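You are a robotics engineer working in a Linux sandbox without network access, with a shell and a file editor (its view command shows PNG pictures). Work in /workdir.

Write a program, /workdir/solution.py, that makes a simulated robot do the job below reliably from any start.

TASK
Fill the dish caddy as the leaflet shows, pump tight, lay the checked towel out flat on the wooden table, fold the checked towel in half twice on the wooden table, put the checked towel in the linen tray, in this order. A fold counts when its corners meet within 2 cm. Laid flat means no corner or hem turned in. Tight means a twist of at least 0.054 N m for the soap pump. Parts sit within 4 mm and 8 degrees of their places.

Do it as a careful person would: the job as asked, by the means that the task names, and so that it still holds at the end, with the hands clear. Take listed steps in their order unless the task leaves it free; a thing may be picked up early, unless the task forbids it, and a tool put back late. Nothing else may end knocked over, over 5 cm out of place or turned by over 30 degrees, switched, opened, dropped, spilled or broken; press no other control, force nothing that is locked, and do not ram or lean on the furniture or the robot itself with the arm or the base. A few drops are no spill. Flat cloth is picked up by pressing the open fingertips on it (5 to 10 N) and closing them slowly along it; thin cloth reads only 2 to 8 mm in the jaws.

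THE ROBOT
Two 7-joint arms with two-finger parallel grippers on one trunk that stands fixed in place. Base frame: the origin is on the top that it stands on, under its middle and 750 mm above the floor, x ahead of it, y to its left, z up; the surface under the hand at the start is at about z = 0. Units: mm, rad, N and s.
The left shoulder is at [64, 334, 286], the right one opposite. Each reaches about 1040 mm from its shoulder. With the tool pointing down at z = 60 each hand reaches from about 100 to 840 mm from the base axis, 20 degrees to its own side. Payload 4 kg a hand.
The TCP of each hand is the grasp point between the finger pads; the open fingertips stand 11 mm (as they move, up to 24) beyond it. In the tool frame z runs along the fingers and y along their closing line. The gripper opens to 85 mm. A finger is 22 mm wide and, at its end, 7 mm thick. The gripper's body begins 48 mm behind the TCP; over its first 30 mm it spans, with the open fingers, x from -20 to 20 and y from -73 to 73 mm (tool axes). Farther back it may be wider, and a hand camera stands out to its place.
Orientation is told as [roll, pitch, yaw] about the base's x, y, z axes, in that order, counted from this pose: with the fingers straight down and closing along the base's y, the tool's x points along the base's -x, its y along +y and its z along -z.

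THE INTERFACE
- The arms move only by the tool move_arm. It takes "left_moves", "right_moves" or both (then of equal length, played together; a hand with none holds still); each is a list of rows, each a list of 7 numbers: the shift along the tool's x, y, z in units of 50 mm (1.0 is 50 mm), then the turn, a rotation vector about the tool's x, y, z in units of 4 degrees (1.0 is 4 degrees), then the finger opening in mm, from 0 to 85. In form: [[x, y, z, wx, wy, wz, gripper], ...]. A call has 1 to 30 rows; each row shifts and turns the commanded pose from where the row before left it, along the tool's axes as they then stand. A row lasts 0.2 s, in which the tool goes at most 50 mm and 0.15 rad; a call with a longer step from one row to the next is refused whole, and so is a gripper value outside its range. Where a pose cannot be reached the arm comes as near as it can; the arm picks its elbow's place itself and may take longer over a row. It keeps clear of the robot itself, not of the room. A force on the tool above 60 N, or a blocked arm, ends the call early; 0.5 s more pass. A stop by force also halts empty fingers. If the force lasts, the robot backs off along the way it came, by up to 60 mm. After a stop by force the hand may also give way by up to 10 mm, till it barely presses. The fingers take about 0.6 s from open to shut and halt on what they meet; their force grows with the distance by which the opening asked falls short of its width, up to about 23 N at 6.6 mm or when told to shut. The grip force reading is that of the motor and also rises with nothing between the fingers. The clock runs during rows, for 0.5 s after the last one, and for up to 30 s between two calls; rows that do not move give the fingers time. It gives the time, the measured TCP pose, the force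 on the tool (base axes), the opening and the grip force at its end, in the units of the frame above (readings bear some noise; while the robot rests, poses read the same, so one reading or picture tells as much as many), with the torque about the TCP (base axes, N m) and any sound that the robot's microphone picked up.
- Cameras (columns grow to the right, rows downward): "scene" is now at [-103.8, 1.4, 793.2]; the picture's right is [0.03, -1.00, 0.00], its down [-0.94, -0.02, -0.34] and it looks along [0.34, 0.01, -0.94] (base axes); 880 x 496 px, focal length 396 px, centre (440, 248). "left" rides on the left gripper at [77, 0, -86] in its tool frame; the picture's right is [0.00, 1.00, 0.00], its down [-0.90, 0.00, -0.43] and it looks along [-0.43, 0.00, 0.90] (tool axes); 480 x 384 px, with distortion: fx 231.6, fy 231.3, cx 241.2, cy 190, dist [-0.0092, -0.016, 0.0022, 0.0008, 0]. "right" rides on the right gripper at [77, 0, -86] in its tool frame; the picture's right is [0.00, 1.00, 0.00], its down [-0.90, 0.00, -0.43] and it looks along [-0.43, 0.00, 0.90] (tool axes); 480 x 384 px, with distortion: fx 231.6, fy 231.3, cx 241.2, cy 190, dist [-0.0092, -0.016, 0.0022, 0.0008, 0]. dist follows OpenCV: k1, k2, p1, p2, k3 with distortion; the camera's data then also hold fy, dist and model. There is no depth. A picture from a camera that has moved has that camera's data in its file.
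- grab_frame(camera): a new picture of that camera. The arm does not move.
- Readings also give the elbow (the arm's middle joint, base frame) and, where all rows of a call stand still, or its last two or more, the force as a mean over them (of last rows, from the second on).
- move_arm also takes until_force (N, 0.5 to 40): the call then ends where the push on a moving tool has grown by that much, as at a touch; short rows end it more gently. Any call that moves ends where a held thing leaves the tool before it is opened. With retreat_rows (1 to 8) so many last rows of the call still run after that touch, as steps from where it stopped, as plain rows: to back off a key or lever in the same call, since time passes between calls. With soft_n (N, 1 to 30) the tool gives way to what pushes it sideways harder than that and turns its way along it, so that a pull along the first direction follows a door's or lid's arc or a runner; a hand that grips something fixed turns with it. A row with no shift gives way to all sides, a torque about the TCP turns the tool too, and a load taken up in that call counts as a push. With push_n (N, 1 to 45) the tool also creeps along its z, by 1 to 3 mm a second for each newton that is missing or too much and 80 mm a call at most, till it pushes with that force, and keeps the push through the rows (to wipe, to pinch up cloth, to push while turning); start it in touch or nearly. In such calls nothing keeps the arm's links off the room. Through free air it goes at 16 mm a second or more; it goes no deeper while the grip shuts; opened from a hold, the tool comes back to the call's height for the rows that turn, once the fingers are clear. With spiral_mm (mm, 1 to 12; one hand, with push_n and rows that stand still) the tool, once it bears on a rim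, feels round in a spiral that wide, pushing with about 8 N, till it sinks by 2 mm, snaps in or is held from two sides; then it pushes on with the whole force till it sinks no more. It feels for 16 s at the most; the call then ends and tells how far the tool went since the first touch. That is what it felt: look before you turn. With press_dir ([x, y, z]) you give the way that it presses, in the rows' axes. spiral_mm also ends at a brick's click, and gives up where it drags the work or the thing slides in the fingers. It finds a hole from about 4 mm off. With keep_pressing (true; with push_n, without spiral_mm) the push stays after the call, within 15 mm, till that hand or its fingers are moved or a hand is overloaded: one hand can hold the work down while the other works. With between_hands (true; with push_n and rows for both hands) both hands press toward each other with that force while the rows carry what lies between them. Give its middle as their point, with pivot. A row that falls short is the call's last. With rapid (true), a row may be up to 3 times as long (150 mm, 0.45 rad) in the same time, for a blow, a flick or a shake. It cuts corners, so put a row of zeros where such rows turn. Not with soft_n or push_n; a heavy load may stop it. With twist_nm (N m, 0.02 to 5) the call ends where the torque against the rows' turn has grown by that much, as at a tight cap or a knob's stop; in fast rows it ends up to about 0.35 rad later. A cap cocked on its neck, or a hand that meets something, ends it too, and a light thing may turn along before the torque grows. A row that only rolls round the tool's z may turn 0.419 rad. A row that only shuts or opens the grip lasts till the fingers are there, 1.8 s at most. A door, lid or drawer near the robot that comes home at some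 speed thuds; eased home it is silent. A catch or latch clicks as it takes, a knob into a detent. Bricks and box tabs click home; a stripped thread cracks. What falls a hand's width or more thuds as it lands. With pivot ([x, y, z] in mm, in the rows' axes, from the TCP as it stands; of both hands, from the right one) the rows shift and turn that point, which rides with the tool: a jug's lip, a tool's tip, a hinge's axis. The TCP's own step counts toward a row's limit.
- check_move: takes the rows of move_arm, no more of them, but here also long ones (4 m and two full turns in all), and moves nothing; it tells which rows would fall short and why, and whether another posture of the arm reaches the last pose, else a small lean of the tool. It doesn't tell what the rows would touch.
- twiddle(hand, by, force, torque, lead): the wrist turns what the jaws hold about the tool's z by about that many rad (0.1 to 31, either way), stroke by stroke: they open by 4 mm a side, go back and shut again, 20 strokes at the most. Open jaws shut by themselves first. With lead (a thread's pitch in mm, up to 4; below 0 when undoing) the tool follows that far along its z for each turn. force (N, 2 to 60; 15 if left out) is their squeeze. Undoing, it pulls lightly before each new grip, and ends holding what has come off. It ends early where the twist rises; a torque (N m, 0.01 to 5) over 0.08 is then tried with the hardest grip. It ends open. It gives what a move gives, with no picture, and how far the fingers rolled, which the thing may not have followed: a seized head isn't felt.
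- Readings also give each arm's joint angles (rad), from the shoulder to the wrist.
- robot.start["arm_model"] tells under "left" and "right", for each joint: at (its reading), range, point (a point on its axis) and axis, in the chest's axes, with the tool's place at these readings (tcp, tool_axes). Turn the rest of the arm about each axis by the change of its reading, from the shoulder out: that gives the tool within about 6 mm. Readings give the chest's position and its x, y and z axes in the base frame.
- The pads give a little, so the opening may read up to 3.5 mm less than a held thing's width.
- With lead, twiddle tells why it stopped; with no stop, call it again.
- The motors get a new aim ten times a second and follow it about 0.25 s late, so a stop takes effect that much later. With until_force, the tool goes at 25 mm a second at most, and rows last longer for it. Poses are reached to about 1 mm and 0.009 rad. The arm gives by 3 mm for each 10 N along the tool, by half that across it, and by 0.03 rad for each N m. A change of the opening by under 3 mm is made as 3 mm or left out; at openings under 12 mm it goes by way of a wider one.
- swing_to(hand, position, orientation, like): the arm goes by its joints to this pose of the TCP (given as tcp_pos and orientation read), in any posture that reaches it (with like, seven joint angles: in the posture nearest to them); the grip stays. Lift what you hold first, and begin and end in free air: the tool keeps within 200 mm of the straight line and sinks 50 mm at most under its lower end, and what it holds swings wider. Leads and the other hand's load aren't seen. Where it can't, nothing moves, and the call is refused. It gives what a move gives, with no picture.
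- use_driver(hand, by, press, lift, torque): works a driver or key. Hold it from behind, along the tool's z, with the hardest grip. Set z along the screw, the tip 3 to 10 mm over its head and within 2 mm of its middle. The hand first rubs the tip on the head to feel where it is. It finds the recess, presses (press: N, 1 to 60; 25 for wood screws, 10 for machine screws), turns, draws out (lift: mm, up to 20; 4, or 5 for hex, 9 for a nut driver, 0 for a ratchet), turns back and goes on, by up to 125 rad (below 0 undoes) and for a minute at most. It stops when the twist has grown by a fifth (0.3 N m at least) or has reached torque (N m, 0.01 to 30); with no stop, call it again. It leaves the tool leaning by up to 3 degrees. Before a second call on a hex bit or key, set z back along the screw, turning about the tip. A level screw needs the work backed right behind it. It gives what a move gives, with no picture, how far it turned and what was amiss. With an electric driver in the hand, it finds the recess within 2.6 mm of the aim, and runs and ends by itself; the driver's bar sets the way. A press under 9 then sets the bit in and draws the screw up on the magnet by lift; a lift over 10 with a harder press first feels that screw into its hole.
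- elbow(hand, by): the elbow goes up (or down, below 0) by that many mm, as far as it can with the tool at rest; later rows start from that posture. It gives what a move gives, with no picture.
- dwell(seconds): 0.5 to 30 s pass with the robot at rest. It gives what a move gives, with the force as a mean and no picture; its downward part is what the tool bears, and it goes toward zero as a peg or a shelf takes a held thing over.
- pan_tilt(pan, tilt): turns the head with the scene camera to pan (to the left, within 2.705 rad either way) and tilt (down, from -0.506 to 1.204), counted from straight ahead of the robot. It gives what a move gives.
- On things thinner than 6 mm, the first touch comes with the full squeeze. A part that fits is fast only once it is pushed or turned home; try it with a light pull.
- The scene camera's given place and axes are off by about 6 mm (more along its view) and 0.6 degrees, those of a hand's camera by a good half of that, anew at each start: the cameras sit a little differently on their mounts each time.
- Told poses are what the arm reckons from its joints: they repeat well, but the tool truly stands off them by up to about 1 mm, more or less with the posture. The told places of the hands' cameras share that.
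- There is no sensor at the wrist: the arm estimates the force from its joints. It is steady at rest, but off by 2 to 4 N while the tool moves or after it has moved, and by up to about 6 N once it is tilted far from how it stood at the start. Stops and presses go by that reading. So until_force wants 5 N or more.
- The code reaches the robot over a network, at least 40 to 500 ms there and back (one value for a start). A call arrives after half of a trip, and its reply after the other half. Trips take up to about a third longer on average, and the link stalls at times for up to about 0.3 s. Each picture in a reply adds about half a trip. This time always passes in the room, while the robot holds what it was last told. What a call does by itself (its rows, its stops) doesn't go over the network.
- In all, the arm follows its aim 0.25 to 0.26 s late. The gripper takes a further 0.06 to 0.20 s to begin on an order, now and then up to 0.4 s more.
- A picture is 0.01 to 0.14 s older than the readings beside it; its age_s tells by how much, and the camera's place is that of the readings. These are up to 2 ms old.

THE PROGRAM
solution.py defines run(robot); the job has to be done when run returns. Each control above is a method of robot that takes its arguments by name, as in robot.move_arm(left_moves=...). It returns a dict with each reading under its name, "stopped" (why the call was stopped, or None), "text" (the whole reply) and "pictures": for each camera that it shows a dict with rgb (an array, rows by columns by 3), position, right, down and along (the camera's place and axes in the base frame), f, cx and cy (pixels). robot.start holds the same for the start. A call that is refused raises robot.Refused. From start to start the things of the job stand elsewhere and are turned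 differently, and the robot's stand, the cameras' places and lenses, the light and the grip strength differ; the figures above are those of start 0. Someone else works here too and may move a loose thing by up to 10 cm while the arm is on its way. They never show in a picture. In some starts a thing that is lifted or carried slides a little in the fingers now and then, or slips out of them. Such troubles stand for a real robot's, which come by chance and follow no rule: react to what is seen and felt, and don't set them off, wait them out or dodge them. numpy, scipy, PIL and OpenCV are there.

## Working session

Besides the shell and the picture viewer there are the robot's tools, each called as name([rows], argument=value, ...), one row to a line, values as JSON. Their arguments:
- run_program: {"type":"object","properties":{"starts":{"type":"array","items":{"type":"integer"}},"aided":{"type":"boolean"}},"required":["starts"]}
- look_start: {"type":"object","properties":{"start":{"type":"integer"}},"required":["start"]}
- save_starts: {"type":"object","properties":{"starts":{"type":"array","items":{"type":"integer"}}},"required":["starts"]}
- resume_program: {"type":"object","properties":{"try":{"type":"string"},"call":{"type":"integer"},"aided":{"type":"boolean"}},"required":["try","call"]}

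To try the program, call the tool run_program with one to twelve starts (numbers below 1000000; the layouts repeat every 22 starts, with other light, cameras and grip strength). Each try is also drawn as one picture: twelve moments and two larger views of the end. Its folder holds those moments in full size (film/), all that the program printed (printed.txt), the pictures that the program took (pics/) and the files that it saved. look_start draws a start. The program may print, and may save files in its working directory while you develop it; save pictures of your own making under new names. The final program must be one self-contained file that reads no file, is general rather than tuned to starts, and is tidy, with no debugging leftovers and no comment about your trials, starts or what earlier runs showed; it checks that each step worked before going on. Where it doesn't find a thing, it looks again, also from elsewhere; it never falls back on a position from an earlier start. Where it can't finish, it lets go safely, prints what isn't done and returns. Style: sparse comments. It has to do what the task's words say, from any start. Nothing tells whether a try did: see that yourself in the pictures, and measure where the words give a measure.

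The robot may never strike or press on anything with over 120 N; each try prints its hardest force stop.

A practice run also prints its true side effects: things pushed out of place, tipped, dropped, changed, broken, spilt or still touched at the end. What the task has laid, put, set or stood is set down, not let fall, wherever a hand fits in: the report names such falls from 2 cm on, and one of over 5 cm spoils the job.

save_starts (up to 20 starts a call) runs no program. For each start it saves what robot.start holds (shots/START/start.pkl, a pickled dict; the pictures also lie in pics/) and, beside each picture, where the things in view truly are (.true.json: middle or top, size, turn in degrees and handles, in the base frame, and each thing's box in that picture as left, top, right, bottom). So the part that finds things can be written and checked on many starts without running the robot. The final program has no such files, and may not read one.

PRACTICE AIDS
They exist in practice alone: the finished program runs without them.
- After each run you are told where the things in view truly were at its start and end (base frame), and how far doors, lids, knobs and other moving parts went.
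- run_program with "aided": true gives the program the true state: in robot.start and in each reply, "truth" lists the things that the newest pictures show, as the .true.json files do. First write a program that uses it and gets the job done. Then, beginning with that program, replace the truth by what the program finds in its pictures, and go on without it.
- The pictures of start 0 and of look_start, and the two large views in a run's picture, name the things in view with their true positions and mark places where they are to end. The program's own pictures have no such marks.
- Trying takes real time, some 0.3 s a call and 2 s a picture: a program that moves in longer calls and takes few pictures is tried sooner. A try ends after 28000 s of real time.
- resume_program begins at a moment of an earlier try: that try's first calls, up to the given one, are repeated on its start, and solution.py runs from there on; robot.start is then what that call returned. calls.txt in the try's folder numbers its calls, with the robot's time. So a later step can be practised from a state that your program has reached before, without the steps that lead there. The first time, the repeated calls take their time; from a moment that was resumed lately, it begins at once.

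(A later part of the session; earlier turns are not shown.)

```bash
cd /workdir; sed -n 300,335p dev/towel.py; cat dev/cloth.py
```

```text
        self.park()
        plan = Plan(self.rig.look("scene"), (450, self.middle - 250), (700, self.middle + 250), 2, 0)
        fall = np.diff(cv2.GaussianBlur(plan.rgb, (0, 0), 1).mean(2), axis=0)
        self.brink = float(plan.points[np.argmin(np.median(fall, axis=1)), 0, 0]) - 6

    def can_pinch(self, hand, point):
        return (190 < norm(at_height(point - self.rig.arm[hand].point[0], 0)) < 710 and norm(point[:2]) > 130 and
                point[0] < self.brink - 6 and point[1] > self.middle - 375 and self.tray.from_rim(point) > 36)

    def hover(self, cloth, spots, ahead, opening):
        """Brings the hands over their spots, and makes sure that the towel still lies as it was seen."""
        rig, hold = self.rig, Hold(self.rig, spots, ahead)
        rig.grip.update({hand: opening for hand in spots})
        rig.fly(hold.over_spots(80), 140)
        if cloth.has_moved(rig.look("scene")):
            raise Moved("the towel has been moved")
        return hold

    def take(self, cloth, spots, ahead=(), opening=38):
        hold = self.hover(cloth, spots, ahead, opening)
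        self.misses += 1
        hold.pinch(opening, min(6 + 2 * self.misses, 12))
        self.misses = 0
        return hold

    def by_hands(self, pair):
        spots = dict(zip(HANDS, sorted(pair, key=lambda spot: -spot.point[1])))
        return spots if all(self.can_pinch(hand, spot.point) for hand, spot in spots.items()) else None

    def trail(self, hand):
        """Lifts the towel clear by one hand and lays it across the table, or in a heap if the tray is there."""
        rig, side, arm = self.rig, SIDE[hand], self.rig.arm[hand]
        self.folds, self.hangs = None, 0
        rig.fly({hand: fingertips(arm, vec(400, rig.pos(hand)[1], 330), -side * 2.2)}, 280)
        start, end = (side * 260, -side * 210) if self.tray.stands_at(self.aside) else (-200, -220)
        rig.move({hand: fingertips(arm, vec(450, self.middle + start, 545), -side * 2.2)}, ease=True)


# ---------------------------------------------------------------- seeing the towel

LENGTH, BREADTH, CHECK = 492.0, 328.0, 33.0
SIZES = (LENGTH, BREADTH), (BREADTH, LENGTH / 2), (LENGTH / 2, BREADTH / 2)
DIAGONAL = math.hypot(LENGTH, BREADTH)


def tints(rgb, blur=0.8):
    """Log ratios that don't depend on brightness: green over red, and red over blue."""
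    log = np.log(cv2.GaussianBlur(rgb.astype(np.float32), (0, 0), blur) + 8)
    return log[..., 1] - log[..., 0], log[..., 0] - log[..., 2]


def largest(mask):
    n, labels, stats, _ = cv2.connectedComponentsWithStats(mask.astype(np.uint8))
    return labels == 1 + np.argmax(stats[1:, cv2.CC_STAT_AREA]) if n > 1 else mask.astype(bool)


class Plan:
    """A picture laid onto a level plane: rows run along x, columns along y."""

    def __init__(self, view, low, high, res, z):
        self.low, self.high, self.res, self.z = vec(*low[:2]), high, res, z
        self.points = level_grid(low, high, res, z)
        uv = view.project(self.points).astype(np.float32)
        self.rgb = cv2.remap(view.rgb, uv[..., 0], uv[..., 1], cv2.INTER_LINEAR)
        self.seen = view.sees(self.points)

    def sample(self, image, P):
        index = (np.asarray(P)[..., :2] - self.low) / self.res
        return ndimage.map_coordinates(image.astype(np.float32), np.moveaxis(index, -1, 0), order=1)

    def outline(self, mask):
        contours = cv2.findContours(mask.astype(np.uint8), cv2.RETR_EXTERNAL, cv2.CHAIN_APPROX_NONE)[0]
        c = max(contours, key=len)[:, 0]
        return self.points[c[:, 1], c[:, 0]]


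class Corner:
    """A place to pinch: a tip, the way into the cloth and, at a true corner, its two hems."""

    def __init__(self, point, inward, hems=None, score=0.0):
        self.point, self.inward, self.hems, self.score = point, unit(inward), hems, score


def fit_line(points):
    middle = points.mean(0)
    _, s, vt = np.linalg.svd(points - middle, full_matrices=False)
    return middle, vt[0], s[1] / math.sqrt(len(points))


def crossing(p, d, q, e):
    return p + d * np.linalg.lstsq(np.c_[d, -e], q - p, rcond=None)[0][0]


def sides(ring):
    return np.linalg.norm(ring - np.roll(ring, -1, 0), axis=1)


class Cloth(Plan):
    """The towel as it lies on the table."""

    def __init__(self, view, low, high, res=1.5, z=2.0):
        super().__init__(view, low, high, res, z)
        self.green, warm = tints(self.rgb)
        least = 0.3
        for _ in range(2):
            green = cv2.morphologyEx(((self.green > least) & self.seen).astype(np.uint8), cv2.MORPH_OPEN, disc(1))
            body = self.body = largest(cv2.morphologyEx(green, cv2.MORPH_CLOSE, disc(14 / res)))
            if body.sum() * res ** 2 < 1500:
                raise Failed("the towel is not in sight")
            least = min(np.percentile(self.green[body], 8) + 0.13, 0.3)
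        away = ndimage.distance_transform_edt(~body) * res
        white = np.percentile(warm[body & self.seen], 90)
        wood = warm[(away > 14) & (away < 60) & self.seen & (warm > white + 0.15)]
        limit = white + 0.45 * ((np.median(wood) if wood.size else white + 0.6) - white)
        mask = (((warm < limit) | (green > 0)) & (away < 15) & self.seen).astype(np.uint8)
        mask = cv2.morphologyEx(cv2.morphologyEx(mask, cv2.MORPH_CLOSE, disc(2)), cv2.MORPH_OPEN, disc(2))
        self.mask = ndimage.binary_fill_holes(largest(mask))
        self.area = self.mask.sum() * res ** 2
        self.edge = self.outline(self.mask)
        self.centre = self.points[self.mask].mean(0)
        self.corners = self.find_corners()

    def weave(self, point, a, b, size=62):
        """How well the checks run along a and b, undisturbed, in the square at point (0 to 1)."""
        t = np.arange(4, size, 2.0)
        P = point + t[:, None, None] * a + t[None, :, None] * b
        if self.sample(self.seen, P).mean() < 0.9:
            return 0.0
        patch = self.sample(self.green, P)
        patch = (patch - patch.mean()) / (np.linalg.norm(patch - patch.mean()) + 1e-6)
        period, phase = (g.reshape(-1, 1) for g in np.meshgrid(CHECK * vec(0.9, 1, 1.1, 1.2), np.arange(0, 1, 0.05)))
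        stripes = np.clip((np.abs((t / period - phase) % 1 - 0.5) - 0.15) * 8 + 0.5, 0, 1)
        along_a, along_b = (stripes[np.argmax(stripes @ (m - m.mean()) / stripes.std(1))]
                            for m in (patch.mean(1), patch.mean(0)))
        model = np.outer(along_a, along_b)
        return float(np.sum(patch * model) / (np.linalg.norm(model - model.mean()) + 1e-6))

    def uncovered(self, a, b, across):
        """How much of the strip beside the line from a to b shows checks that run along that line (up to 1)."""
        gx, gy = np.gradient(self.green)
        fourfold = (gx * gx + gy * gy) * np.exp(4j * (np.arctan2(gy, gx) - heading(b - a))) * self.mask
        strip = a + np.linspace(0.05, 0.85, 200)[:, None, None] * (b - a) + np.arange(14, 54, 2)[:, None] * across
        aligned, total = (self.sample(image, strip).reshape(8, -1).sum(1) for image in (fourfold.real, abs(fourfold)))
        return float(np.mean(aligned / (total + 1e-6)))

    def tips(self, span=30):
        """Indices of the outline's sharpest outward points."""
        k = int(span / self.res / 1.15)
        chord = (np.roll(self.edge, k, 0) + np.roll(self.edge, -k, 0)) / 2
        sharp = np.linalg.norm(chord - self.edge, axis=1) * (self.sample(self.mask, chord) > 0.5)
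        peaks = (sharp == ndimage.maximum_filter1d(sharp, 2 * k, mode="wrap")) & (sharp > 0.35 * span)
        return np.flatnonzero(peaks)

    def find_corners(self):
        """The towel's own corners that lie flat and free: square, straight and true to the weave."""
        found, steps = [], np.arange(1, int(70 / self.res))
        clear = cv2.erode(self.seen.astype(np.uint8), disc(3), borderValue=0)
        for i in self.tips():
            tip, lines = self.edge[i], []
            for way in (1, -1):
                side = self.edge[(i + way * steps) % len(self.edge)]
                r = np.linalg.norm(side - tip, axis=1)
                side = side[(r > 7) & (r < 52)]
                if len(side) > 12 and r.max() > 48 and self.sample(clear, side).mean() > 0.9:
                    middle, d, rms = fit_line(side)
                    lines.append((middle, d * np.sign(d @ (middle - tip)), rms))
            if len(lines) < 2:
                continue
            (p, a, rms_a), (q, b, rms_b) = lines
            point = crossing(p, a, q, b)
            if max(rms_a, rms_b) < 2.2 and abs(a @ b) < 0.34 and norm(point - tip) < 9:
                score = self.weave(point, a, b)
                if score > 0.68 and all(norm(point - c.point) > 20 for c in found):
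                    found.append(Corner(point, a + b, (a, b), score))
        return found

    def tip_at(self, point):
        around = self.points[self.mask & (np.linalg.norm(self.points - point, axis=-1) < 45)]
        return Corner(point, around.mean(0) - point)

    def extremity(self, way):
        return self.tip_at(self.edge[np.argmax(self.edge @ way)])

    def corner_near(self, point, reach):
        near = [c for c in self.corners if norm(c.point - point) < reach]
        return min(near, key=lambda c: norm(c.point - point), default=None)

    def long_hems(self):
        """Pairs of places between which a long hem seems to lie uncovered, the likeliest first."""
        tips = [self.tip_at(point) for point in self.edge[self.tips()] if not self.corner_near(point, 20)]
        pairs = [*itertools.combinations(self.corners + tips, 2),
                 *((corner, self.hem_from(corner, k)) for corner in self.corners for k in (0, 1))]
        found = []
        for a, b in pairs:
            span = b.point - a.point
            true = [max(hem @ unit(way) for hem in c.hems) for c, way in ((a, span), (b, -span)) if c.hems]
            if (350 if true else 400) < norm(span) < LENGTH + 20 and min(true, default=1) > 0.93:
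                shown = max(self.uncovered(a.point, b.point, np.cross(unit(span), side * UP)) for side in (1, -1))
                if shown > 0.33:
                    found.append((shown + 0.3 * len(true) + norm(span) / LENGTH, a, b))
        return [pair for _, *pair in sorted(found, key=lambda f: -f[0])]

    def hem_from(self, corner, k):
        """A place near the far end of the straight piece of outline that leaves a corner along one of its hems."""
        way, across = corner.hems[k], corner.hems[1 - k]
        start = np.argmin(np.linalg.norm(self.edge - corner.point, axis=1))
        walk = np.roll(self.edge, -start, 0) - corner.point
        walk = walk if walk[20] @ way > walk[-20] @ way else walk[::-1]
        end = 30
        while end < len(walk) // 2:
            middle, d, _ = fit_line(walk[:end])
            if np.abs(np.cross(walk[:end + 5] - middle, d)[:, 2]).max() > 7:
                break
            end += 5
        return Corner(corner.point + walk[end - 1] - 20 * way + 15 * across, across - way)

    def bounds(self, edge):
        """The least rectangle round an outline, as a ring of corners that begins with a long side."""
        ring = [at_height(p, self.z) for p in cv2.boxPoints(cv2.minAreaRect(edge[:, :2].astype(np.float32)))]
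        return np.roll(ring, int(norm(ring[0] - ring[1]) < norm(ring[1] - ring[2])), 0)

    def rectangle(self, size, less, more=(13, 13), stray=8):
        """The ring of corners if the towel lies as a rectangle of this size, give or take so much."""
        ring, lines = self.bounds(self.edge), []
        if np.abs(sides(ring)[:2] - size).max() > 70:
            return None
        for a, b in zip(ring, np.roll(ring, -1, 0)):
            along, off = (self.edge - a) @ unit(b - a), np.abs(np.cross(self.edge - a, unit(b - a))[:, 2])
            side = self.edge[(np.abs(along / norm(b - a) - 0.5) < 0.4) & (off < 45)]
            lines.append(fit_line(side if len(side) > 20 else np.array([a, b]))[:2])
        ring = np.array([crossing(*lines[i - 1], *lines[i]) for i in range(4)])
        polygon, excess = ring[:, :2].astype(np.float32), sides(ring) - np.tile(size, 2)
        off = [abs(cv2.pointPolygonTest(polygon, (float(x), float(y)), True)) for x, y, _ in self.edge[::2]]
        note('rect', size, excess, 'stray %.1f'%np.percentile(off, 98))
        fits = np.all((excess > -np.tile(less, 2)) & (excess < np.tile(more, 2)))
        return ring if fits and np.percentile(off, 98) < stray else None

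    def reaches(self, ring):
        """How far the cloth reaches toward each corner of a ring, and whether it ends bluntly there."""
        tips, blunt = [], []
        for i, p in enumerate(ring):
            a, b = unit(p - ring[i - 1]), unit(p - ring[(i + 1) % 4])
            tip = self.edge[np.argmax(self.edge @ (a + b))]
            near = self.edge[np.linalg.norm(self.edge - tip, axis=1) < 28] - tip
            missing = np.linalg.norm(near - a * max(near @ a) - b * max(near @ b), axis=1).min()
            tips.append(tip + 2.5 * (a + b))
            blunt.append(missing > (11 if self.corner_near(tip, 12) else 8.5))
        return np.array(tips), np.array(blunt)

    def lies_folded_in(self, tray):
        edge = self.outline(self.body)
        excess = sides(self.bounds(edge))[:2] - SIZES[2]
        note('in tray', np.abs(tray.own(edge)).max(0), excess)
        return np.all(np.abs(tray.own(edge)[:, :2]) < (160, 124)) and excess.min() > -30 and excess.max() < 19

    def has_moved(self, view):
        """Whether a newer picture shows green where there was none."""
        green = tints(Plan(view, self.low, self.high, self.res, self.z).rgb)[0] > 0.3
        before = cv2.dilate((self.green > 0.2).astype(np.uint8), disc(2)) > 0
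        note('moved? %.3f'%(np.sum(green & ~before)/(green.sum()+1)))
        return np.sum(green & ~before) > 0.08 * green.sum() + 150
```

```bash
cd /workdir; cat dev/caddy.py
```

```text
# ---------------------------------------------------------------- filling the caddy

SURE = 0.36
TRIES = 8
THREAD, PITCH, TWIST = 4 * math.pi, 3.0, 0.078
OVERVIEW = [((170, 30, 30), 1.57, 330, -0.2), ((160, 0, 30), 2.3, 330, 0.1), ((180, 0, 30), 3.14, 300, 0.2),
            ((160, 0, 30), 4.71, 330, 0.3)]
CLOSE_UP = [((0, 0, 30), 3.14, 210, 0.1), ((0, 0, 30), 1.9, 230, 0.1)]


class Caddy:
    """Finds the caddy and its parts and puts them together with the right hand."""

    def __init__(self, rig):
        self.rig, self.hand, self.arm = rig, "right", rig.arm["right"]
        self.station = self.caddy = self.post = None
        self.things, self.done, self.opening = {}, [], OPEN

    def others(self, part):
        return [*(Thing(shape, self.station.p, self.station.R) for shape in (SURROUNDINGS, BOARD)), self.caddy,
                *(thing for name, thing in self.things.items() if name != part.name)]

    def screens(self, part):
        return self.others(part)[1:]

    def track_caddy(self, views, spread, extra=()):
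        screens = [self.things[name] for name in self.things if name in self.done] + list(extra)
        caddy = refine(self.caddy, views, screens, (spread, spread, 0.01, 0.01, 0.01, 10 * spread))
        if caddy.score > SURE * 0.8:
            self.caddy = caddy

    def views(self, looks, shift=(0, 0, 0)):
        views = []
        for target, yaw, distance, slant in looks:
            for lean in (0, -0.25, 0.25):
                p, R = eye(self.station.world(vec(*target) + shift), yaw, distance, slant + lean)
                if self.arm.solve(p, R)[1] > 0.07 and hand_room(p, R, [OPEN], self.others(CUP)) > 12:
                    self.rig.fly({self.hand: (p, R)}, 160)
                    views.append(self.rig.look(self.hand))
                    break
        return views

    def find_station(self):
        """Finds the board, then fits it and the hand camera's true mount to a round of pictures."""
        rig = self.rig
        for y, yaw in ((-520, 1.57), (-560, 2.8), (-350, 2.4), (-680, 1.3)):
            rig.fly({self.hand: eye(vec(390, y, 0), yaw, 420, -0.1)}, 300)
            view = rig.look(self.hand)
            guesses = Evidence([view], (120, y - 220), (560, y + 220), STATION.tones, 4, 76).guesses(
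                STATION, [(np.eye(3), turns(360, 5), [0])], 3)
            self.station = max((refine(g, [view], spread=(15, 15, 0.01, 0.01, 0.01, 80)) for g in guesses),
                               key=lambda t: t.score)
            if self.station.score < 0.25:
                continue
            self.caddy = Thing(CADDY, self.station.p, self.station.R)
            guess, views = self.station, self.views(OVERVIEW + CLOSE_UP)

            def place(x):
                rig.offset[self.hand] = x[6:]
                for v in views:
                    v.mount(x[6:])
                return guess.nudged(x)

            self.station = settle(place, (15, 15, 0.01, 0.01, 0.01, 40, 3, 3, 4, 6, 6, 6), views,
                                  reaches=(16, 12, 8, 6, 4, 3, 2, 1.5))
            if self.station.score > SURE:
                self.caddy, self.post = (Thing(shape, self.station.p, self.station.R) for shape in (CADDY, POST))
                self.track_caddy(views, 3)
                return views[:len(OVERVIEW)]
        raise Failed("the caddy was not found")

    def search(self, part, evidence, views):
        screens = self.screens(part)
        found = [refine(guess, views, screens) for guess in evidence.guesses(part.shape, part.rests, 8)]
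        if part is PUMP:
            best = max(found, key=lambda t: t.score)
            found += [refine(Thing(part.shape, best.p, best.R @ rz(a)), views, screens) for a in turns(360, 45)]
        if part.name in self.things:
            found.append(refine(self.things[part.name], views, screens))
        free = [t for t in found if room(t.world(np.vstack(part.shape.cores)), screens) > -2 or self.seated(part, t)]
        return max(free, key=lambda t: t.score, default=None)

    def survey(self, views=None):
        """Finds every part that is not yet in the caddy, looking farther afield for those that are missing."""
        wanted = [part for part in (FLASK, SPONGE, PUMP, CUP, BRUSH) if part.name not in self.done]
        if views is None:
            views = self.views(OVERVIEW[:1])
            if all(p.name in self.things and refine(self.things[p.name], views, self.screens(p),
                                                    (1, 1, 1, 20, 20, 20)).score > SURE for p in wanted):
                return
            views += self.views(OVERVIEW[1:])
        for shift in ((0, 0, 0), (-110, 0, 0), (30, 190, 0), (0, -150, 0), (60, 0, 0), (-60, 330, 0)):
            if any(shift):
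                views = self.views(OVERVIEW, shift)
            middle = self.station.world(vec(165, 10, 0) + shift)
            evidence = Evidence(views, middle - (190, 240, 0), middle + (190, 240, 0),
                                {tone for part in wanted for tone in part.shape.tones}, top=150)
            for part in list(wanted):
                thing = self.search(part, evidence, views)
                self.things.pop(part.name, None)
                if thing and thing.score > SURE:
                    self.things[part.name] = thing
                    wanted.remove(part)
            if not wanted:
                return
        if any(part is self.next_part() for part in wanted):
            raise Failed(f"the {self.next_part().name} was not found")

    def next_part(self):
        return next(part for part in PARTS if part.name not in self.done)

    def seat(self, part):
        base = self.post if part is PARKED_PUMP else self.caddy
        p = base.world(part.seat)
        if part is PUMP and FLASK.name in self.things:
            p = at_height(self.things[FLASK.name].world(48 * UP), p[2])
        return Thing(part.shape, p, base.R)

    def seated(self, part, thing):
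        seat = self.seat(part)
        off = thing.p - seat.p
        tilt = min(thing.tilt(), math.pi - thing.tilt()) if part is SPONGE else thing.tilt()
        if part.name == PUMP.name:
            return norm(off[:2]) < 5 and -18 < off[2] < 8 and tilt < 0.2
        return norm(off[:2]) < 3.2 and abs(off[2]) < 4.5 and tilt < 0.1

    def align(self, part, held):
        """One picture shows both the held part and its seat. Returns the part's pose in the tool's frame."""
        rig = self.rig
        if not self.holding():
            raise Slipped(f"the {part.name} has left the fingers")
        tool, view = Thing(None, *rig.pose(self.hand)), rig.look(self.hand)
        fits = [settle(lambda x: guess.nudged(x).on(tool), (1.5, 0.7, 1.5, 15, 15, 25), [view], self.screens(part),
                       (6, 4, 3, 2, 1.5))
                for guess in (held.nudged(np.r_[-sag * UP @ tool.R, 0, turn, 0])
                              for sag, turn in ((0, 0), (4, 0), (8, 0), (12, 0), (0, 70), (0, -70), (0, 150), (0, -150)))]
        best = max(fits, key=lambda t: t.score + 0.08 * (t is fits[0]))
        if best.score < 0.25:
            return held
        if part is PUMP:
            self.things[FLASK.name] = refine(self.things[FLASK.name], [view], [self.caddy, best], (1, 1, 0.3, 3, 3, 10))
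        elif part is PARKED_PUMP:
            self.post = refine(self.post, [view], [best], (0.8, 0.8, 0.3, 0.1, 0.1, 0.1))
        else:
            self.track_caddy([view], 0.8, [best])
        return best.within(tool)

    def holding(self):
        asked, squeeze = self.rig.grip[self.hand], self.rig.now[self.hand + "_grip_force"]
        return self.rig.width(self.hand) > asked + 1.5 or (asked > 5 and squeeze > 2)

    def shut(self, opening, width):
        """Closes the fingers slowly on something of this width."""
        rig, firm = self.rig, max(min(width - 12, 0.66 * width), 0)
        widths = [*np.arange(opening - 4, max(width - 8, 0), -4), firm]
        with contextlib.suppress(Slipped):
            rig.trace({self.hand: [rig.pose(self.hand)] * len(widths)}, widths)
        with contextlib.suppress(Slipped):
            rig.trace({self.hand: [rig.pose(self.hand)] * 3}, [firm] * 3)

    def take(self, part, start, grasp, opening):
        """Looks once more from close by, and grips. Returns the part's pose in the tool's frame."""
        rig, hand = self.rig, self.hand
        R = start.R @ grasp.R
        rig.fly({hand: (start.world(grasp.p) - 70 * R[:, 2], R)}, 160)
        start = refine(start, [rig.look(hand)], self.screens(part), (6, 6, 1.2, 25, 25, 100))
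        if start.score < SURE * 0.85:
            raise Failed(f"the {part.name} is not where it was")
        p, R = start.world(grasp.p), start.R @ grasp.R
        self.opening = min(opening, OPEN)
        rig.set_grip([hand], self.opening)
        rig.move({hand: (p - 38 * R[:, 2], R)})
        if rig.move({hand: (p, R)}, step=10, until_force=11) and norm(rig.pos(hand) - p) > 3.5:
            raise Failed(f"the fingers met something on the way to the {part.name}")
        self.shut(self.opening, grasp.width)
        if not self.holding() or rig.width(hand) > grasp.width + 4:
            raise Failed(f"the {part.name} is not between the fingers")
        held = Thing(part.shape, start.p, start.R).within(Thing(None, *rig.pose(hand)))
        return held.nudged(vec(0, -held.world(grasp.p @ UP * UP)[1], 0, 0, 0, 0))

    def tool_for(self, held, end, above=0.0):
        R = end.R @ held.R.T
        return end.p + above * UP - R @ held.p, R

    def carry(self, part, held, goal):
        """To the goal, no higher than the things on the way ask for."""
        rig, start = self.rig, self.rig.pose(self.hand)
        cloud = np.vstack([hand_cloud(round(rig.width(self.hand)))[::3], held.world(held.shape.point[::3])])
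        laps = rig.route(self.hand, goal)[1]
        for height in range(int(start[0][2]) + 20, 260, 15):
            ends = [(at_height(p, max(p[2], height)), R) for p, R in (start, goal)]
            if all(room(p + cloud @ R.T, self.others(part)) > 11 for p, R in blend(*ends, np.linspace(0, 1, 30), laps)[0]):
                break
        rig.fly({self.hand: goal}, height)

    def lower(self, held, end, to=-3, rims=(), force=6):
        """Straight down, gently where it may touch. Returns how far above the end the held thing stopped."""
        p, R = self.tool_for(held, end)
        heights = [self.rig.pos(self.hand)[2] - p[2]]
        while heights[-1] > to:
            slow = any(-3 < heights[-1] - rim < 8 for rim in (0, *rims))
            heights.append(max(heights[-1] - (2 if slow else 5), to))
        self.rig.trace({self.hand: [(p + h * UP, R) for h in heights]}, until_force=force)
        return self.rig.pos(self.hand)[2] - p[2]

    def insert(self, part, held, turn):
        """Past each rim in turn: by eye at first, then by feel. Returns whether the part went in, and how it is held."""
        rig, hand = self.rig, self.hand

        def end(across=0.0, along=0.0, swing=0.0):
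            seat = self.seat(part)
            jaws = unit(at_height(seat.R @ turn @ held.R[1], 0))
            return Thing(part.shape, seat.p + along * jaws + across * np.cross(jaws, UP), rot(swing * jaws) @ seat.R @ turn)

        self.carry(part, held, self.tool_for(held, end(), part.rims[0] + 16))
        held = self.align(part, held)
        for rim, to in zip(part.rims, [r + 6 for r in part.rims[1:]] + [-3]):
            for attempt, grope in enumerate(part.gropes):
                if attempt == 0 or (not any(grope) and part is not PARKED_PUMP):
                    rig.move({hand: self.tool_for(held, end(), rim + 4)}, step=12)
                    held = self.align(part, held)
                p, R = self.tool_for(held, end(*grope), rim + 3)
                if hand_room(p - (rim + 3) * UP, R, [round(rig.width(hand))], self.others(part)) < -1:
                    return False, held
                rig.move({hand: (p, R)}, step=12)
                short = self.lower(held, end(*grope), to, [rim])
                if max(to, 0) + 3.5 < short < rim - 6:
                    short = self.lower(held, end(*grope), to, force=12)
                if short < max(to, 0) + 3.5:
                    break
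            else:
                return False, held
        return True, held

    def let_go(self, width):
        rig, hand = self.rig, self.hand
        rig.trace({hand: [rig.pose(hand)] * 4}, [min(width + more, OPEN) for more in (0, 5, 10, 10)])
        rig.shift([hand], -55 * rig.axes(hand)[:, 2], step=20)
        rig.set_grip([hand], OPEN)

    def move_part(self, part):
        """One pick and place: into the seat, or to a spot with more room. Returns which it was."""
        (start, grasp, opening, end), direct = plan_part(
            self.arm, part, self.things[part.name], self.seat(part), self.station, self.others(part))
        taken, placed = self.take(part, start, grasp, opening), False
        try:
            if direct:
                placed, held = self.insert(part, taken, self.seat(part).R.T @ end.R)
        except Slipped:
            raise
        except Failed as why:
            print(f"{part.name}: {why}")
        if not placed:
            held, end = taken, start if direct else end
            self.carry(part, held, self.tool_for(held, end, 18))
            self.lower(held, end, -3)
        self.things[part.name] = held.on(Thing(None, *self.rig.pose(self.hand)))
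        self.let_go(grasp.width)
        return placed

    def inspect(self, part):
        """Whether the part sits in its place, by two close looks."""
        target = self.station.own(self.seat(part).p)
        views = self.views([(target, yaw, 215, slant) for yaw, slant in ((3.14, 0.25), (1.7, 0.1))])
        self.track_caddy(views, 5, [self.things[part.name]])
        guesses = [self.things[part.name]]
        if part.name == PUMP.name:
            guesses = [Thing(STANDING_PUMP, guesses[0].p, rz(a)) for a in turns(360, 12)]
        thing = self.things[part.name] = max((refine(guess, views, self.screens(part), (4, 4, 4, 50, 50, 120))
                                              for guess in guesses), key=lambda t: t.score)
        return thing.score > SURE * 0.8 and self.seated(part, thing)

    def screw(self):
        """Turns the pump down by its collar, the nozzle between the fingers, till it is tight."""
        rig, hand, pump = self.rig, self.hand, self.things[PUMP.name]
        lowest = heading(pump.p - self.arm.point[0]) + 0.3
        yaw = lowest + 5.7 - (lowest + 5.7 - heading(pump.R[:, 0])) % math.pi
        rig.fly({hand: (pump.p + 75 * UP, down(yaw))}, 190)
        if rig.move({hand: (pump.p + 17.5 * UP, down(yaw))}, step=12, until_force=11):
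            raise Failed("the fingers met something on the way to the collar")
        turned, tight = 0.0, False
        while not tight and turned < THREAD + 4:
            stroke = float(np.clip(THREAD - 0.5 - turned, 0.15, 1))
            if yaw - stroke < lowest + 0.2:
                rig.set_grip([hand], OPEN)
                yaw += math.pi
                rig.move({hand: (at_height(pump.p, rig.pos(hand)[2]), down(yaw))})
            tight = "twist" in (rig.call("twiddle", hand=hand, by=stroke, lead=PITCH, torque=TWIST) or "")
            rig.grip[hand] = rig.width(hand)
            if not 26 < rig.width(hand) < 55:
                raise Failed("the collar was not between the fingers")
            turned += rig.now["fingers rolled"]
            yaw += wrap(heading(-rig.axes(hand)[:, 0]) - yaw)
        if tight:
            self.shut(45, 30)
            rig.trace({hand: [(rig.pos(hand), down(yaw - a)) for a in (0.03, 0.06, 0.085, 0.085)]})
        self.things[PUMP.name] = Thing(pump.shape, rig.pos(hand) - 17.5 * UP, pump.R)
        rig.set_grip([hand], OPEN)
        rig.shift([hand], 60 * UP)
        return tight and self.inspect(PUMP) and self.things[PUMP.name].p[2] < self.seat(PUMP).p[2] - 3

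    def back_off(self):
        rig, hand = self.rig, self.hand
        rig.set_grip([hand], min(max(rig.width(hand), self.opening), OPEN))
        if rig.pos(hand)[2] < 150:
            rig.shift([hand], -50 * rig.axes(hand)[:, 2], step=20, until_force=30)
        rig.set_grip([hand], OPEN)

    def put(self, part):
        """One attempt at a part. Returns whether it then sits in its place."""
        def there(stage):
            return part.name in self.things and self.seated(stage, self.things[part.name]) and self.inspect(stage)

        if not there(part):
            if not (part is PUMP and there(PARKED_PUMP)):
                self.survey()
                if part is PUMP and self.things[part.name].tilt() > 0.3:
                    if not (self.move_part(PARKED_PUMP) and there(PARKED_PUMP)):
                        return False
            if not ((self.seated(part, self.things[part.name]) or self.move_part(part)) and self.inspect(part)):
                return False
        return part is not PUMP or self.screw()

    def fill(self):
        self.survey(self.find_station())
        for part in PARTS:
            for _ in range(TRIES):
                try:
                    if self.put(part):
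                        self.done.append(part.name)
                        break
                except Failed as why:
                    print(f"{part.name}: {why}")
                    self.back_off()
            else:
                raise Failed(f"the {part.name} could not be put in its place")
```

```bash
cd /workdir; cat dev/dbg.py dev/dbg2.py dev/run_flat.py dev/run_caddy.py dev/run_x.py dev/sum.py dev/last.sh dev/t27.py dev/t28.py dev/seen.py dev/mont.py; cat dev/e15.py dev/e16.py
```

```text
def spy(cls,name,show):
    f=getattr(cls,name)
    def g(self,*a,**k):
        r=f(self,*a,**k)
        try: show(self,a,k,r)
        except Exception as e: note('spy',name,repr(e))
        return r
    setattr(cls,name,g)
np.set_printoptions(precision=1,suppress=True,linewidth=200)
def T(t): return 'None' if t is None else f'{t.p} t{math.degrees(t.tilt()):.0f} s{t.score:.2f}'
LOG=open('log.txt','w')
def note(*a): LOG.write(' '.join(map(str,a))+'\n'); LOG.flush()
N=[0]
def _call(s,a,k,r):
    N[0]+=1
    if k.get('until_force')==11 and r: note('  MET',s.pos('right'),s.force('right'),r[:20])
    if a[0]=='twiddle' and (r or s.now['strokes']>1): note('  tw',s.now['fingers rolled'],s.now['strokes'],s.pos('right'),r)
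    opts={x:(round(v,2) if isinstance(v,float) else v) for x,v in k.items() if 'moves' not in x and x not in ('press_dir','like','position','orientation')}
    if a[0]!='twiddle' and (r or (opts and 'twist_nm' not in opts and 'push_n' not in opts and 'pan' not in opts)) and not ('until_force' in k and (not r or 'as was asked' in r)) and not (a[0]=='elbow' and k['by']<80):
        hs=[h for h in HANDS if h+'_moves' in k or k.get('hand')==h]
        extra=[l[:160] for l in s.now['text'].split('\n') if (':' not in l[:32] or 'sound' in l) and 'joints allow' not in l]
        note('  #%d t%.0f'%(N[0],s.now['t']),a[0],opts,*[f"{h[0]}{s.pos(h)} F{s.force(h)} w{s.width(h)}/{s.now[h+'_grip_force']}" for h in hs],(r or '').replace('the force on the tool changed by as much as was asked; the commanded pose now lies on the','TOUCH')[:110],*extra)
spy(Rig,'call',_call)
spy(Rig,'look',lambda s,a,k,r:N.__setitem__(0,N[0]+1))
if 'Caddy' in globals():
    spy(Caddy,'find_station',lambda s,a,k,r:note('station',T(s.station),s.rig.offset['right']))
    spy(Caddy,'search',lambda s,a,k,r:note('found',a[0].name,T(r)))
    spy(Caddy,'take',lambda s,a,k,r:note('took #%d'%N[0],a[0].name,'w',s.rig.width('right'),s.rig.now['right_grip_force'],'held',r.p,rotvec(r.R)*57.3))
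    spy(Caddy,'align',lambda s,a,k,r:note('align #%d'%N[0],r.p-a[1].p,rotvec(r.R@a[1].R.T)*57.3,'seat',s.seat(a[0]).p,'el',s.rig.now['right_elbow'][2],'UNSEEN'*(r is a[1])))
    spy(Caddy,'lower',lambda s,a,k,r:note('lower %.1f'%r,s.rig.pos('right')))
    spy(Caddy,'inspect',lambda s,a,k,r:note('inspect #%d'%N[0],a[0].name,r,T(s.things[a[0].name]),s.things[a[0].name].p-s.seat(a[0]).p,'yaw %.0f'%math.degrees(heading(s.things[a[0].name].R[:,0])),'caddy',s.caddy.p,'%.1f'%math.degrees(heading(s.caddy.R[:,0]))))
    spy(Caddy,'holding',lambda s,a,k,r:r or note('EMPTY',s.rig.width('right'),s.rig.grip['right'],s.rig.now['right_grip_force']))

def tw(rig,tag):
    r=rig.robot.grab_frame(camera='scene'); N[0]+=1
    for t in r.get('truth',[]):
        if t['name']=='checked towel':
            c=np.array(t['own_corners']);note(tag,'#%d t%.0f'%(N[0],rig.now['t']),c.astype(int).tolist(),'open',t['lies_open'],'top',t['top_z'],np.linalg.norm(c-np.roll(c,1,0),axis=1).round().astype(int)); return t
_look=Rig.look
def look(s,camera):
    pass
    g=s.robot.grab_frame
    def keep(**k):
        s.last=g(**k); return s.last
    s.robot.grab_frame=keep
    try: return _look(s,camera)
    finally: s.robot.grab_frame=g
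try: Rig.look=look
except Exception: pass
def tru(rig,name):
    return next((t for t in getattr(rig,'last',{}).get('truth',[]) if t['name']==name),None)
def _see(s,a,k,r):
    t=tru(s.rig,'checked towel'); more=[]
    if t:
        c=np.array(t['own_corners']); g=[round(norm(c[i]-c[j])) for i,j in itertools.combinations(range(4),2) if norm(c[i]-c[j])<70]
        more=['TRUE',c.astype(int).tolist(),t['lies_open'],t['top_z'],*(['GAPS',g] if g else [])]
    note('see #%d t%.0f'%(N[0],s.rig.now['t']),'a%.2f'%(r.area/LENGTH/BREADTH),[c.point[:2].round().astype(int).tolist() for c in r.corners],*more)
spy(Towel,'see',_see)
def enter(cls,name,show):
    f=getattr(cls,name)
    def g(self,*a,**k):
        show(self,a,k); return f(self,*a,**k)
    setattr(cls,name,g)
for n in ('spread','lay_out','draw_out','smooth','skim','fold_once','push_out','fold_again','stow'): enter(Towel,n,lambda s,a,k,n=n:note('>>',n,'#%d'%N[0]))
_pinch=Hold.pinch
def pinch(s,*a):
    try: return _pinch(s,*a)
    finally: PLOG and note('pinch #%d'%N[0],*[f"{h[0]}{p.point[:2].round()} y{math.degrees(s.twist[h]+s.bearing):.0f} w{s.rig.width(h)}/{s.rig.now[h+'_grip_force']}" for h,p in s.spots.items()])
Hold.pinch=pinch
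spy(Hold,'stretch',lambda s,a,k,r:note('stretched %.0f'%(2*s.half+10)))
spy(Towel,'find_brink',lambda s,a,k,r:note('brink',s.brink))
enter(Tray,'slide',lambda s,a,k:note('>> slide #%d'%N[0],s.seen.p,'%.1f s%.2f'%(math.degrees(heading(s.seen.R[:,1])),s.seen.score),*([tru(s.rig,'linen tray')[x] for x in ('centre','yaw')] if tru(s.rig,'linen tray') else ()),'->',a[0].p))
spy(Tray,'true_scene_camera',lambda s,a,k,r:note('scene',s.rig.offset['scene'],'right',s.rig.offset['right']))
def print(*a): note('>>',*a)

_move=Rig.move
def move(s,goals,*a,**k):
    try: return _move(s,goals,*a,**k)
    except Failed as e:
        if 'fell short' in str(e): note('  SHORT #%d'%N[0],*[f'{h[0]} goal{p} at{s.pos(h)} dR{norm(rotvec(s.axes(h).T@R)):.2f} q{s.joints(h)}' for h,(p,R) in goals.items()],[l[:150] for l in s.now['text'].split('\n') if ':' not in l[:32]])
        raise
Rig.move=move

_hm=Cloth.has_moved
Cloth.has_moved=lambda s,v:(note('chk #%d'%N[0]),_hm(s,v))[1]

_stroke=Hold.stroke
def stroke(s,w,*a):
    f0=[s.rig.force(h)[2] for h in s.spots]
    try: return _stroke(s,w,*a)
    finally:
        if VERB: note('   stroke',np.array(f0),'->',np.array([s.rig.force(h)[2] for h in s.spots]),'z',np.array([s.rig.pos(h)[2] for h in s.spots]),'w',[s.rig.width(h) for h in s.spots])
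Hold.stroke=stroke
VERB=0; PLOG=1
def offs(rig,tag=''):
    """corner offsets about their mean: u toward the free edge, v along the crease"""
    rig.look('scene'); t=tru(rig,'checked towel')
    if not t: return
    c=np.array(t['own_corners']); m=c.mean(0)
    d=(m-np.array(t['centre']))[:2]; k=int(abs(d[0])>abs(d[1])); u=np.eye(3)[k]*np.sign(d[k]); v=np.eye(3)[1-k]*np.sign(d[1-k])
    o=np.argsort(c[:,2],kind='stable'); gap=max(norm(a-b) for a,b in itertools.combinations(c,2))
    note('OFFS',tag,'u',((c-m)@u).round().astype(int),'v',((c-m)@v).round().astype(int),'z',c[:,2].astype(int),'max %.0f'%gap,'top',t['top_z'])

def cor(rig):
    rig.look('scene'); t=tru(rig,'checked towel'); return np.array(t['own_corners'] if t else [0])
def run(robot):
    global ROUNDS
    ROUNDS=30
    rig=Rig(robot); rig.fly({'left':(vec(380,300,300),down(-1.57))},300)
    caddy=Caddy(rig); caddy.find_station()
    towel=Towel(rig,caddy.station.p[1]+515)
    try: towel.put_away(); print('DONE')
    except Failed as why: print('FAILED',why)
def run(robot):
    global TRIES
    TRIES=3
    rig=Rig(robot); rig.fly({'left':(vec(380,300,300),down(-1.57))},300)
    try: Caddy(rig).fill()
    except Failed as why: print('FAILED',why)
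import re as _re
def setup(robot,scene,middle=-45,brink=565,home=(382,102,0)):
    rig=Rig(robot); t=Towel(rig,middle); t.brink=brink
    rig.offset['scene']=vec(*scene); t.tray.home=Thing(TRAY,home); t.park(); t.tray.find(); return t
def tracing(on=True):
    f=Hold.carry
    def g(s,points,*a,**k):
        for p in points:
            f(s,[p],*a,**k); note('   at',p,cor(s.rig).astype(int).tolist())
    Hold.carry=g
    return f
S3=(1.3,-0.2,-4.9,4.4,6.3,-2.7); S0=(-0.7,-3.5,-2.1,9.4,-2.9,-3.9); S11=(0.6,4.1,-3.1,-8.8,0.8,-0.8); S19=(-2.4,2.,2.7,-7.7,-5.3,-4.2)
def sweep(t,corner,out,z=4.0,lean=0.0,a=70,b=15):
    rig=t.rig; hand='left' if corner[1]>t.middle else 'right'; arm=rig.arm[hand]
    hold=Hold(rig,{hand:Spot(corner-a*out,heading(out)+math.pi/2)}); yaw=hold.twist[hand]
    def pose(s,z):
        p,R=fingertips(arm,at_height(corner+s*out,z),yaw)
        tip=p+TIPS*R[:,2]; R=rot(lean*np.cross(out,UP))@R; p=tip-TIPS*R[:,2]
        return p+UP*(11*abs(R[2,0])+7*abs(R[2,1])),R
    rig.grip[hand]=0; rig.fly({hand:pose(-a,40)},120); rig.move({hand:pose(-a,z)},step=15); f=rig.force(hand)
    rig.move({hand:pose(b,z)},step=10); note('swept',f,rig.force(hand),cor(rig).astype(int).tolist()); rig.shift([hand],60*UP)
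import sys,glob,re,numpy as np,itertools
for d in sorted(sum([glob.glob(f'/workdir/runs/{r}*') for r in sys.argv[1:]],[])):
    print('==',d.split('/')[-1]); st='';out=[];prev=''
    for l in open(d+'/log.txt'):
        l=l.strip()
        if l.startswith('see'):
            m=re.match(r'see #(\d+) t(\d+) a([\d.]+) (\[.*?\])( TRUE (\[\[.*?\]\]) ([\d.]+) ([\d.]+))?( GAPS.*)?$',l)
            n=len(eval(m[4])); st=f'a{m[3][1:] if m[3][0]=="0" else m[3]} c{n}'; a=float(m[3]); C=np.array(eval(m[6])) if m[6] else None; t=m[2]; rect=''
            if C is not None:
                D=sorted(round(float(np.linalg.norm(a-b))) for a,b in itertools.combinations(C,2))
                if a>.93: st+=f' d{D[0]-330},{D[1]-330},{D[2]-495},{D[3]-495} z{C[:,2].max()}'
                elif D[5]<90 or D[1]<45 and a>.45:
                    m0=C.mean(0) if D[5]<90 else None
                    st+=f' G{D[5]} x{(C-m0)[:,0].round().astype(int).tolist()} y{(C-m0)[:,1].round().astype(int).tolist()} z{C[:,2].tolist()}' if D[5]<90 else f' G{D[0]},{D[1]} {C.tolist()}'
        elif l.startswith('rect'): rect=' R'+','.join(str(round(float(x))) for x in re.findall(r'-?\d+\.\d*',l.split(')')[1]))
        elif l.startswith('loose') and 'array' in l: st+=' LOOSE'
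        elif re.match(r'>> \w+ #',l):
            w=l.split(); out.append(f"{w[1]}{w[2]}"+('' if w[1]=='slide' else f"({st.replace(', ',',')}{rect if 'G' in st or ' d' in st else ''})"))
        elif l.startswith('>>'): out.append('!'+l[3:].replace('towel: ','').replace('; the commanded pose is now the measured one','')[:70]+(f' t{t} ({st.replace(", ",",")})' if 'DONE' in l or 'FAILED' in l else ''))
        elif l.startswith('SHORT'): out.append(l[:110])
    print(' '.join(out))
cd /workdir; d=$(ls -d runs/* | tail -1); grep -v '^chk\|^moved? 0.00' $d/log.txt | cut -c1-${1:-260}
import sys,time,re; sys.path.insert(0,'/workdir/dev'); from util import *
exec(''.join(open('/workdir/dev/'+f+'.py').read() for f in 'core shapes parts caddy cloth towel'.split())); note=lambda *a:None
ims=[]
for a in sys.argv[2:]:
    run,ks=a.split(':'); L=open(glob.glob(f'/workdir/runs/{run}*/log.txt')[0]).read().split('\n'); S=[l for l in L if l.startswith('scene')]
    for k in ks.split(','):
        v=View(pic(picfile(run,int(k))))
        if S: v.mount(vec(*map(float,re.findall(r'-?\d+\.\d*',S[0])[:6])))
        c=Cloth(v,(100,-440),(625,360)); im=c.rgb.copy(); ix=lambda p:tuple(int(x) for x in ((p[:2]-c.low)/c.res)[::-1])
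        for p in c.edge: im[ix(p)[::-1]]=(255,0,0)
        for i in c.tips(): cv2.circle(im,ix(c.edge[i]),3,(0,0,255),1)
        for q in c.corners: cv2.circle(im,ix(q.point),7,(255,0,255),1)
        im=im[::-1,::-1][:300,40:].copy(); cv2.putText(im,run[-3:]+':'+k,(3,14),0,.5,(255,255,0),1); ims.append(im)
save('a',grid(ims,int(sys.argv[1])))
# corners of nearly flat towels that fail the strict test: zoomed patches with the true corner
import sys,time,re; sys.path.insert(0,'/workdir/dev'); from util import *
exec(''.join(open('/workdir/dev/'+f+'.py').read() for f in 'core shapes parts caddy cloth towel'.split())); note=lambda *a:None
def states(*runs):
    for d in sorted(sum([glob.glob(f'/workdir/runs/{r}*') for r in runs],[])):
        run=d.split('/')[-1]; L=open(d+'/log.txt').read().split('\n'); S=[l for l in L if l.startswith('scene')]
        for l in L:
            m=re.match(r'see #(\d+) t(\d+) a([\d.]+) (\[.*?\]) TRUE (\[\[.*?\]\]) ([\d.]+)',l)
            if not m: continue
            try: v=View(pic(picfile(run,int(m[1]))))
            except Exception as e: continue
            if S: v.mount(vec(*map(float,re.findall(r'-?\d+\.\d*',S[0])[:6])))
            yield run,int(m[1]),float(m[3]),v,np.array(eval(m[5]),float),float(m[6])
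if __name__=='__main__':
  ims=[];seen=[]
  for run,k,a,v,C,op in states(*sys.argv[1:]):
    if a<0.94: continue
    c=Cloth(v,(100,-440),(625,360)); ring=c.rectangle(SIZES[0],(45,65),(18,18),25)
    if ring is None: continue
    for p in c.flaws(ring):
        t=min(C,key=lambda q:norm(q-p))
        if any(r==run and norm(t-q)<2.5 for r,q in seen): continue
        seen.append((run,t))
        P=Plan(v,p[:2]-60,p[:2]+60,120/180,2); im=P.rgb.copy(); ix=lambda p:tuple(int(x) for x in ((p[:2]-P.low)/P.res)[::-1])
        for e in c.edge[::2]: cv2.circle(im,ix(e),0,(255,0,0),1)
        cv2.circle(im,ix(p),3,(0,0,255),1); cv2.circle(im,ix(t),3,(255,0,255),1)
        for q in c.corners: cv2.circle(im,ix(q.point),8,(0,0,0),1)
        im=im[::-1,::-1][:180,:180].copy(); cv2.putText(im,f'{run[1:3]}.{run[9:]}:{k} z{t[2]:.0f} o{op}',(3,12),0,.42,(0,0,255),1); ims.append(im)
  print(len(ims)); save('a',grid(ims[:42],7))
# python3 dev/seen.py x0 x1 y0 y1 res cols run:call,call ...
import sys; sys.path.insert(0,'/workdir/dev'); from util import *
exec(open('/workdir/dev/core.py').read())
x0,x1,y0,y1,res,cols=map(float,sys.argv[1:7]); ims=[]
for a in sys.argv[7:]:
    run,ks=a.split(':')
    for k in ks.split(','):
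        v=View(pic(picfile(run,int(k)))); uv=v.project(level_grid((x0,y0),(x1,y1),res,4)[::-1,::-1]).astype(np.float32)
        im=cv2.remap(v.rgb,uv[...,0],uv[...,1],cv2.INTER_CUBIC); cv2.putText(im,run[-3:]+':'+k,(3,14),0,.5,(255,0,0),1); ims.append(im)
save('a',grid(ims,int(cols)))
import cv2,glob,sys,os,numpy as np
# usage: mont.py run pattern first last [cols] [scale]
d=sorted(glob.glob('runs/*'))[-1] if sys.argv[1]=='last' else glob.glob(f'runs/{sys.argv[1]}*')[0]
f=sorted(glob.glob(d+'/'+sys.argv[2]))
a,b=int(sys.argv[3]),int(sys.argv[4]); f=f[a:b] if b else f[a:]
cols=int(sys.argv[5]) if len(sys.argv)>5 else 3; sc=float(sys.argv[6]) if len(sys.argv)>6 else 1
ims=[]
for x in f:
    im=cv2.imread(x)
    if im.shape[:2]==(496,880): im=im[20:404,280:760]
    elif im.shape[:2]==(384,480) and ('left' in x or 'right' in x): im=im[::-1,::-1]
    im=cv2.resize(np.ascontiguousarray(im),None,fx=sc,fy=sc,interpolation=cv2.INTER_AREA if sc<1 else cv2.INTER_CUBIC)
    cv2.putText(im,os.path.basename(x)[:-4],(4,14),0,.45,(0,255,255),1); ims.append(im)
H=max(i.shape[0] for i in ims);W=max(i.shape[1] for i in ims)
ims=[np.pad(i,((0,H-i.shape[0]),(0,W-i.shape[1]),(0,0))) for i in ims]
while len(ims)%cols: ims.append(ims[0]*0)
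cv2.imwrite('out/a.png',np.vstack([np.hstack(ims[i:i+cols]) for i in range(0,len(ims),cols)]))
print(d,len(f))
def run(robot):
    t=setup(robot,SC); t.touches=TOUCH
    for i in range(K):
        try:
            if t.advance(): print('DONE'); break
        except Failed as why: t.recover(why)
    t.park(); t.see()
def run(robot):
    t=setup(robot,SC); rig=t.rig; cloth=t.see(); ring=t.outline(cloth); self=t
    tips, along = cloth.reaches(ring)[0], unit(ring[0] - ring[1])
    near, far = sorted((ring[hem].mean(0) + along * (along @ (tips - ring)[hem].mean(0)) + (0, -2, 0)
                        for hem in ([0, 1], [2, 3])), key=lambda p: p[0])
    way, drop, x = unit(far - near), LENGTH / 2 - 16, self.brink - 190
    spots = {"left": Spot(far - 20 * way, heading(way)), "right": Spot(near + 20 * way, heading(way))}
    hold = self.take(cloth, spots, [(vec(615,-230,0), ABREAST),(vec(x,-30,0),0.0),(vec(x,150,0),0.0)])
    hold.half += 1
    def go(p,b=None,step=20):
        hold.carry([vec(*p)],None if b is None else math.radians(b),step=step); note('   at',p,b,cor(rig).astype(int).tolist())
    go(at_height(hold.centre, drop + 40),step=25)
    go((520,-200,270),90); go((635,-225,270)); go((635,-225,175)); go((490,-225,180)); 
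    go((405,-195,195),60); go((360,-120,200),30); go((360,-40,200),0); go((365,10,175)); go((372,115,32),step=15); go((375,140,11),step=15)
    let_go(rig,HANDS)
    t.park(); t.see()
```

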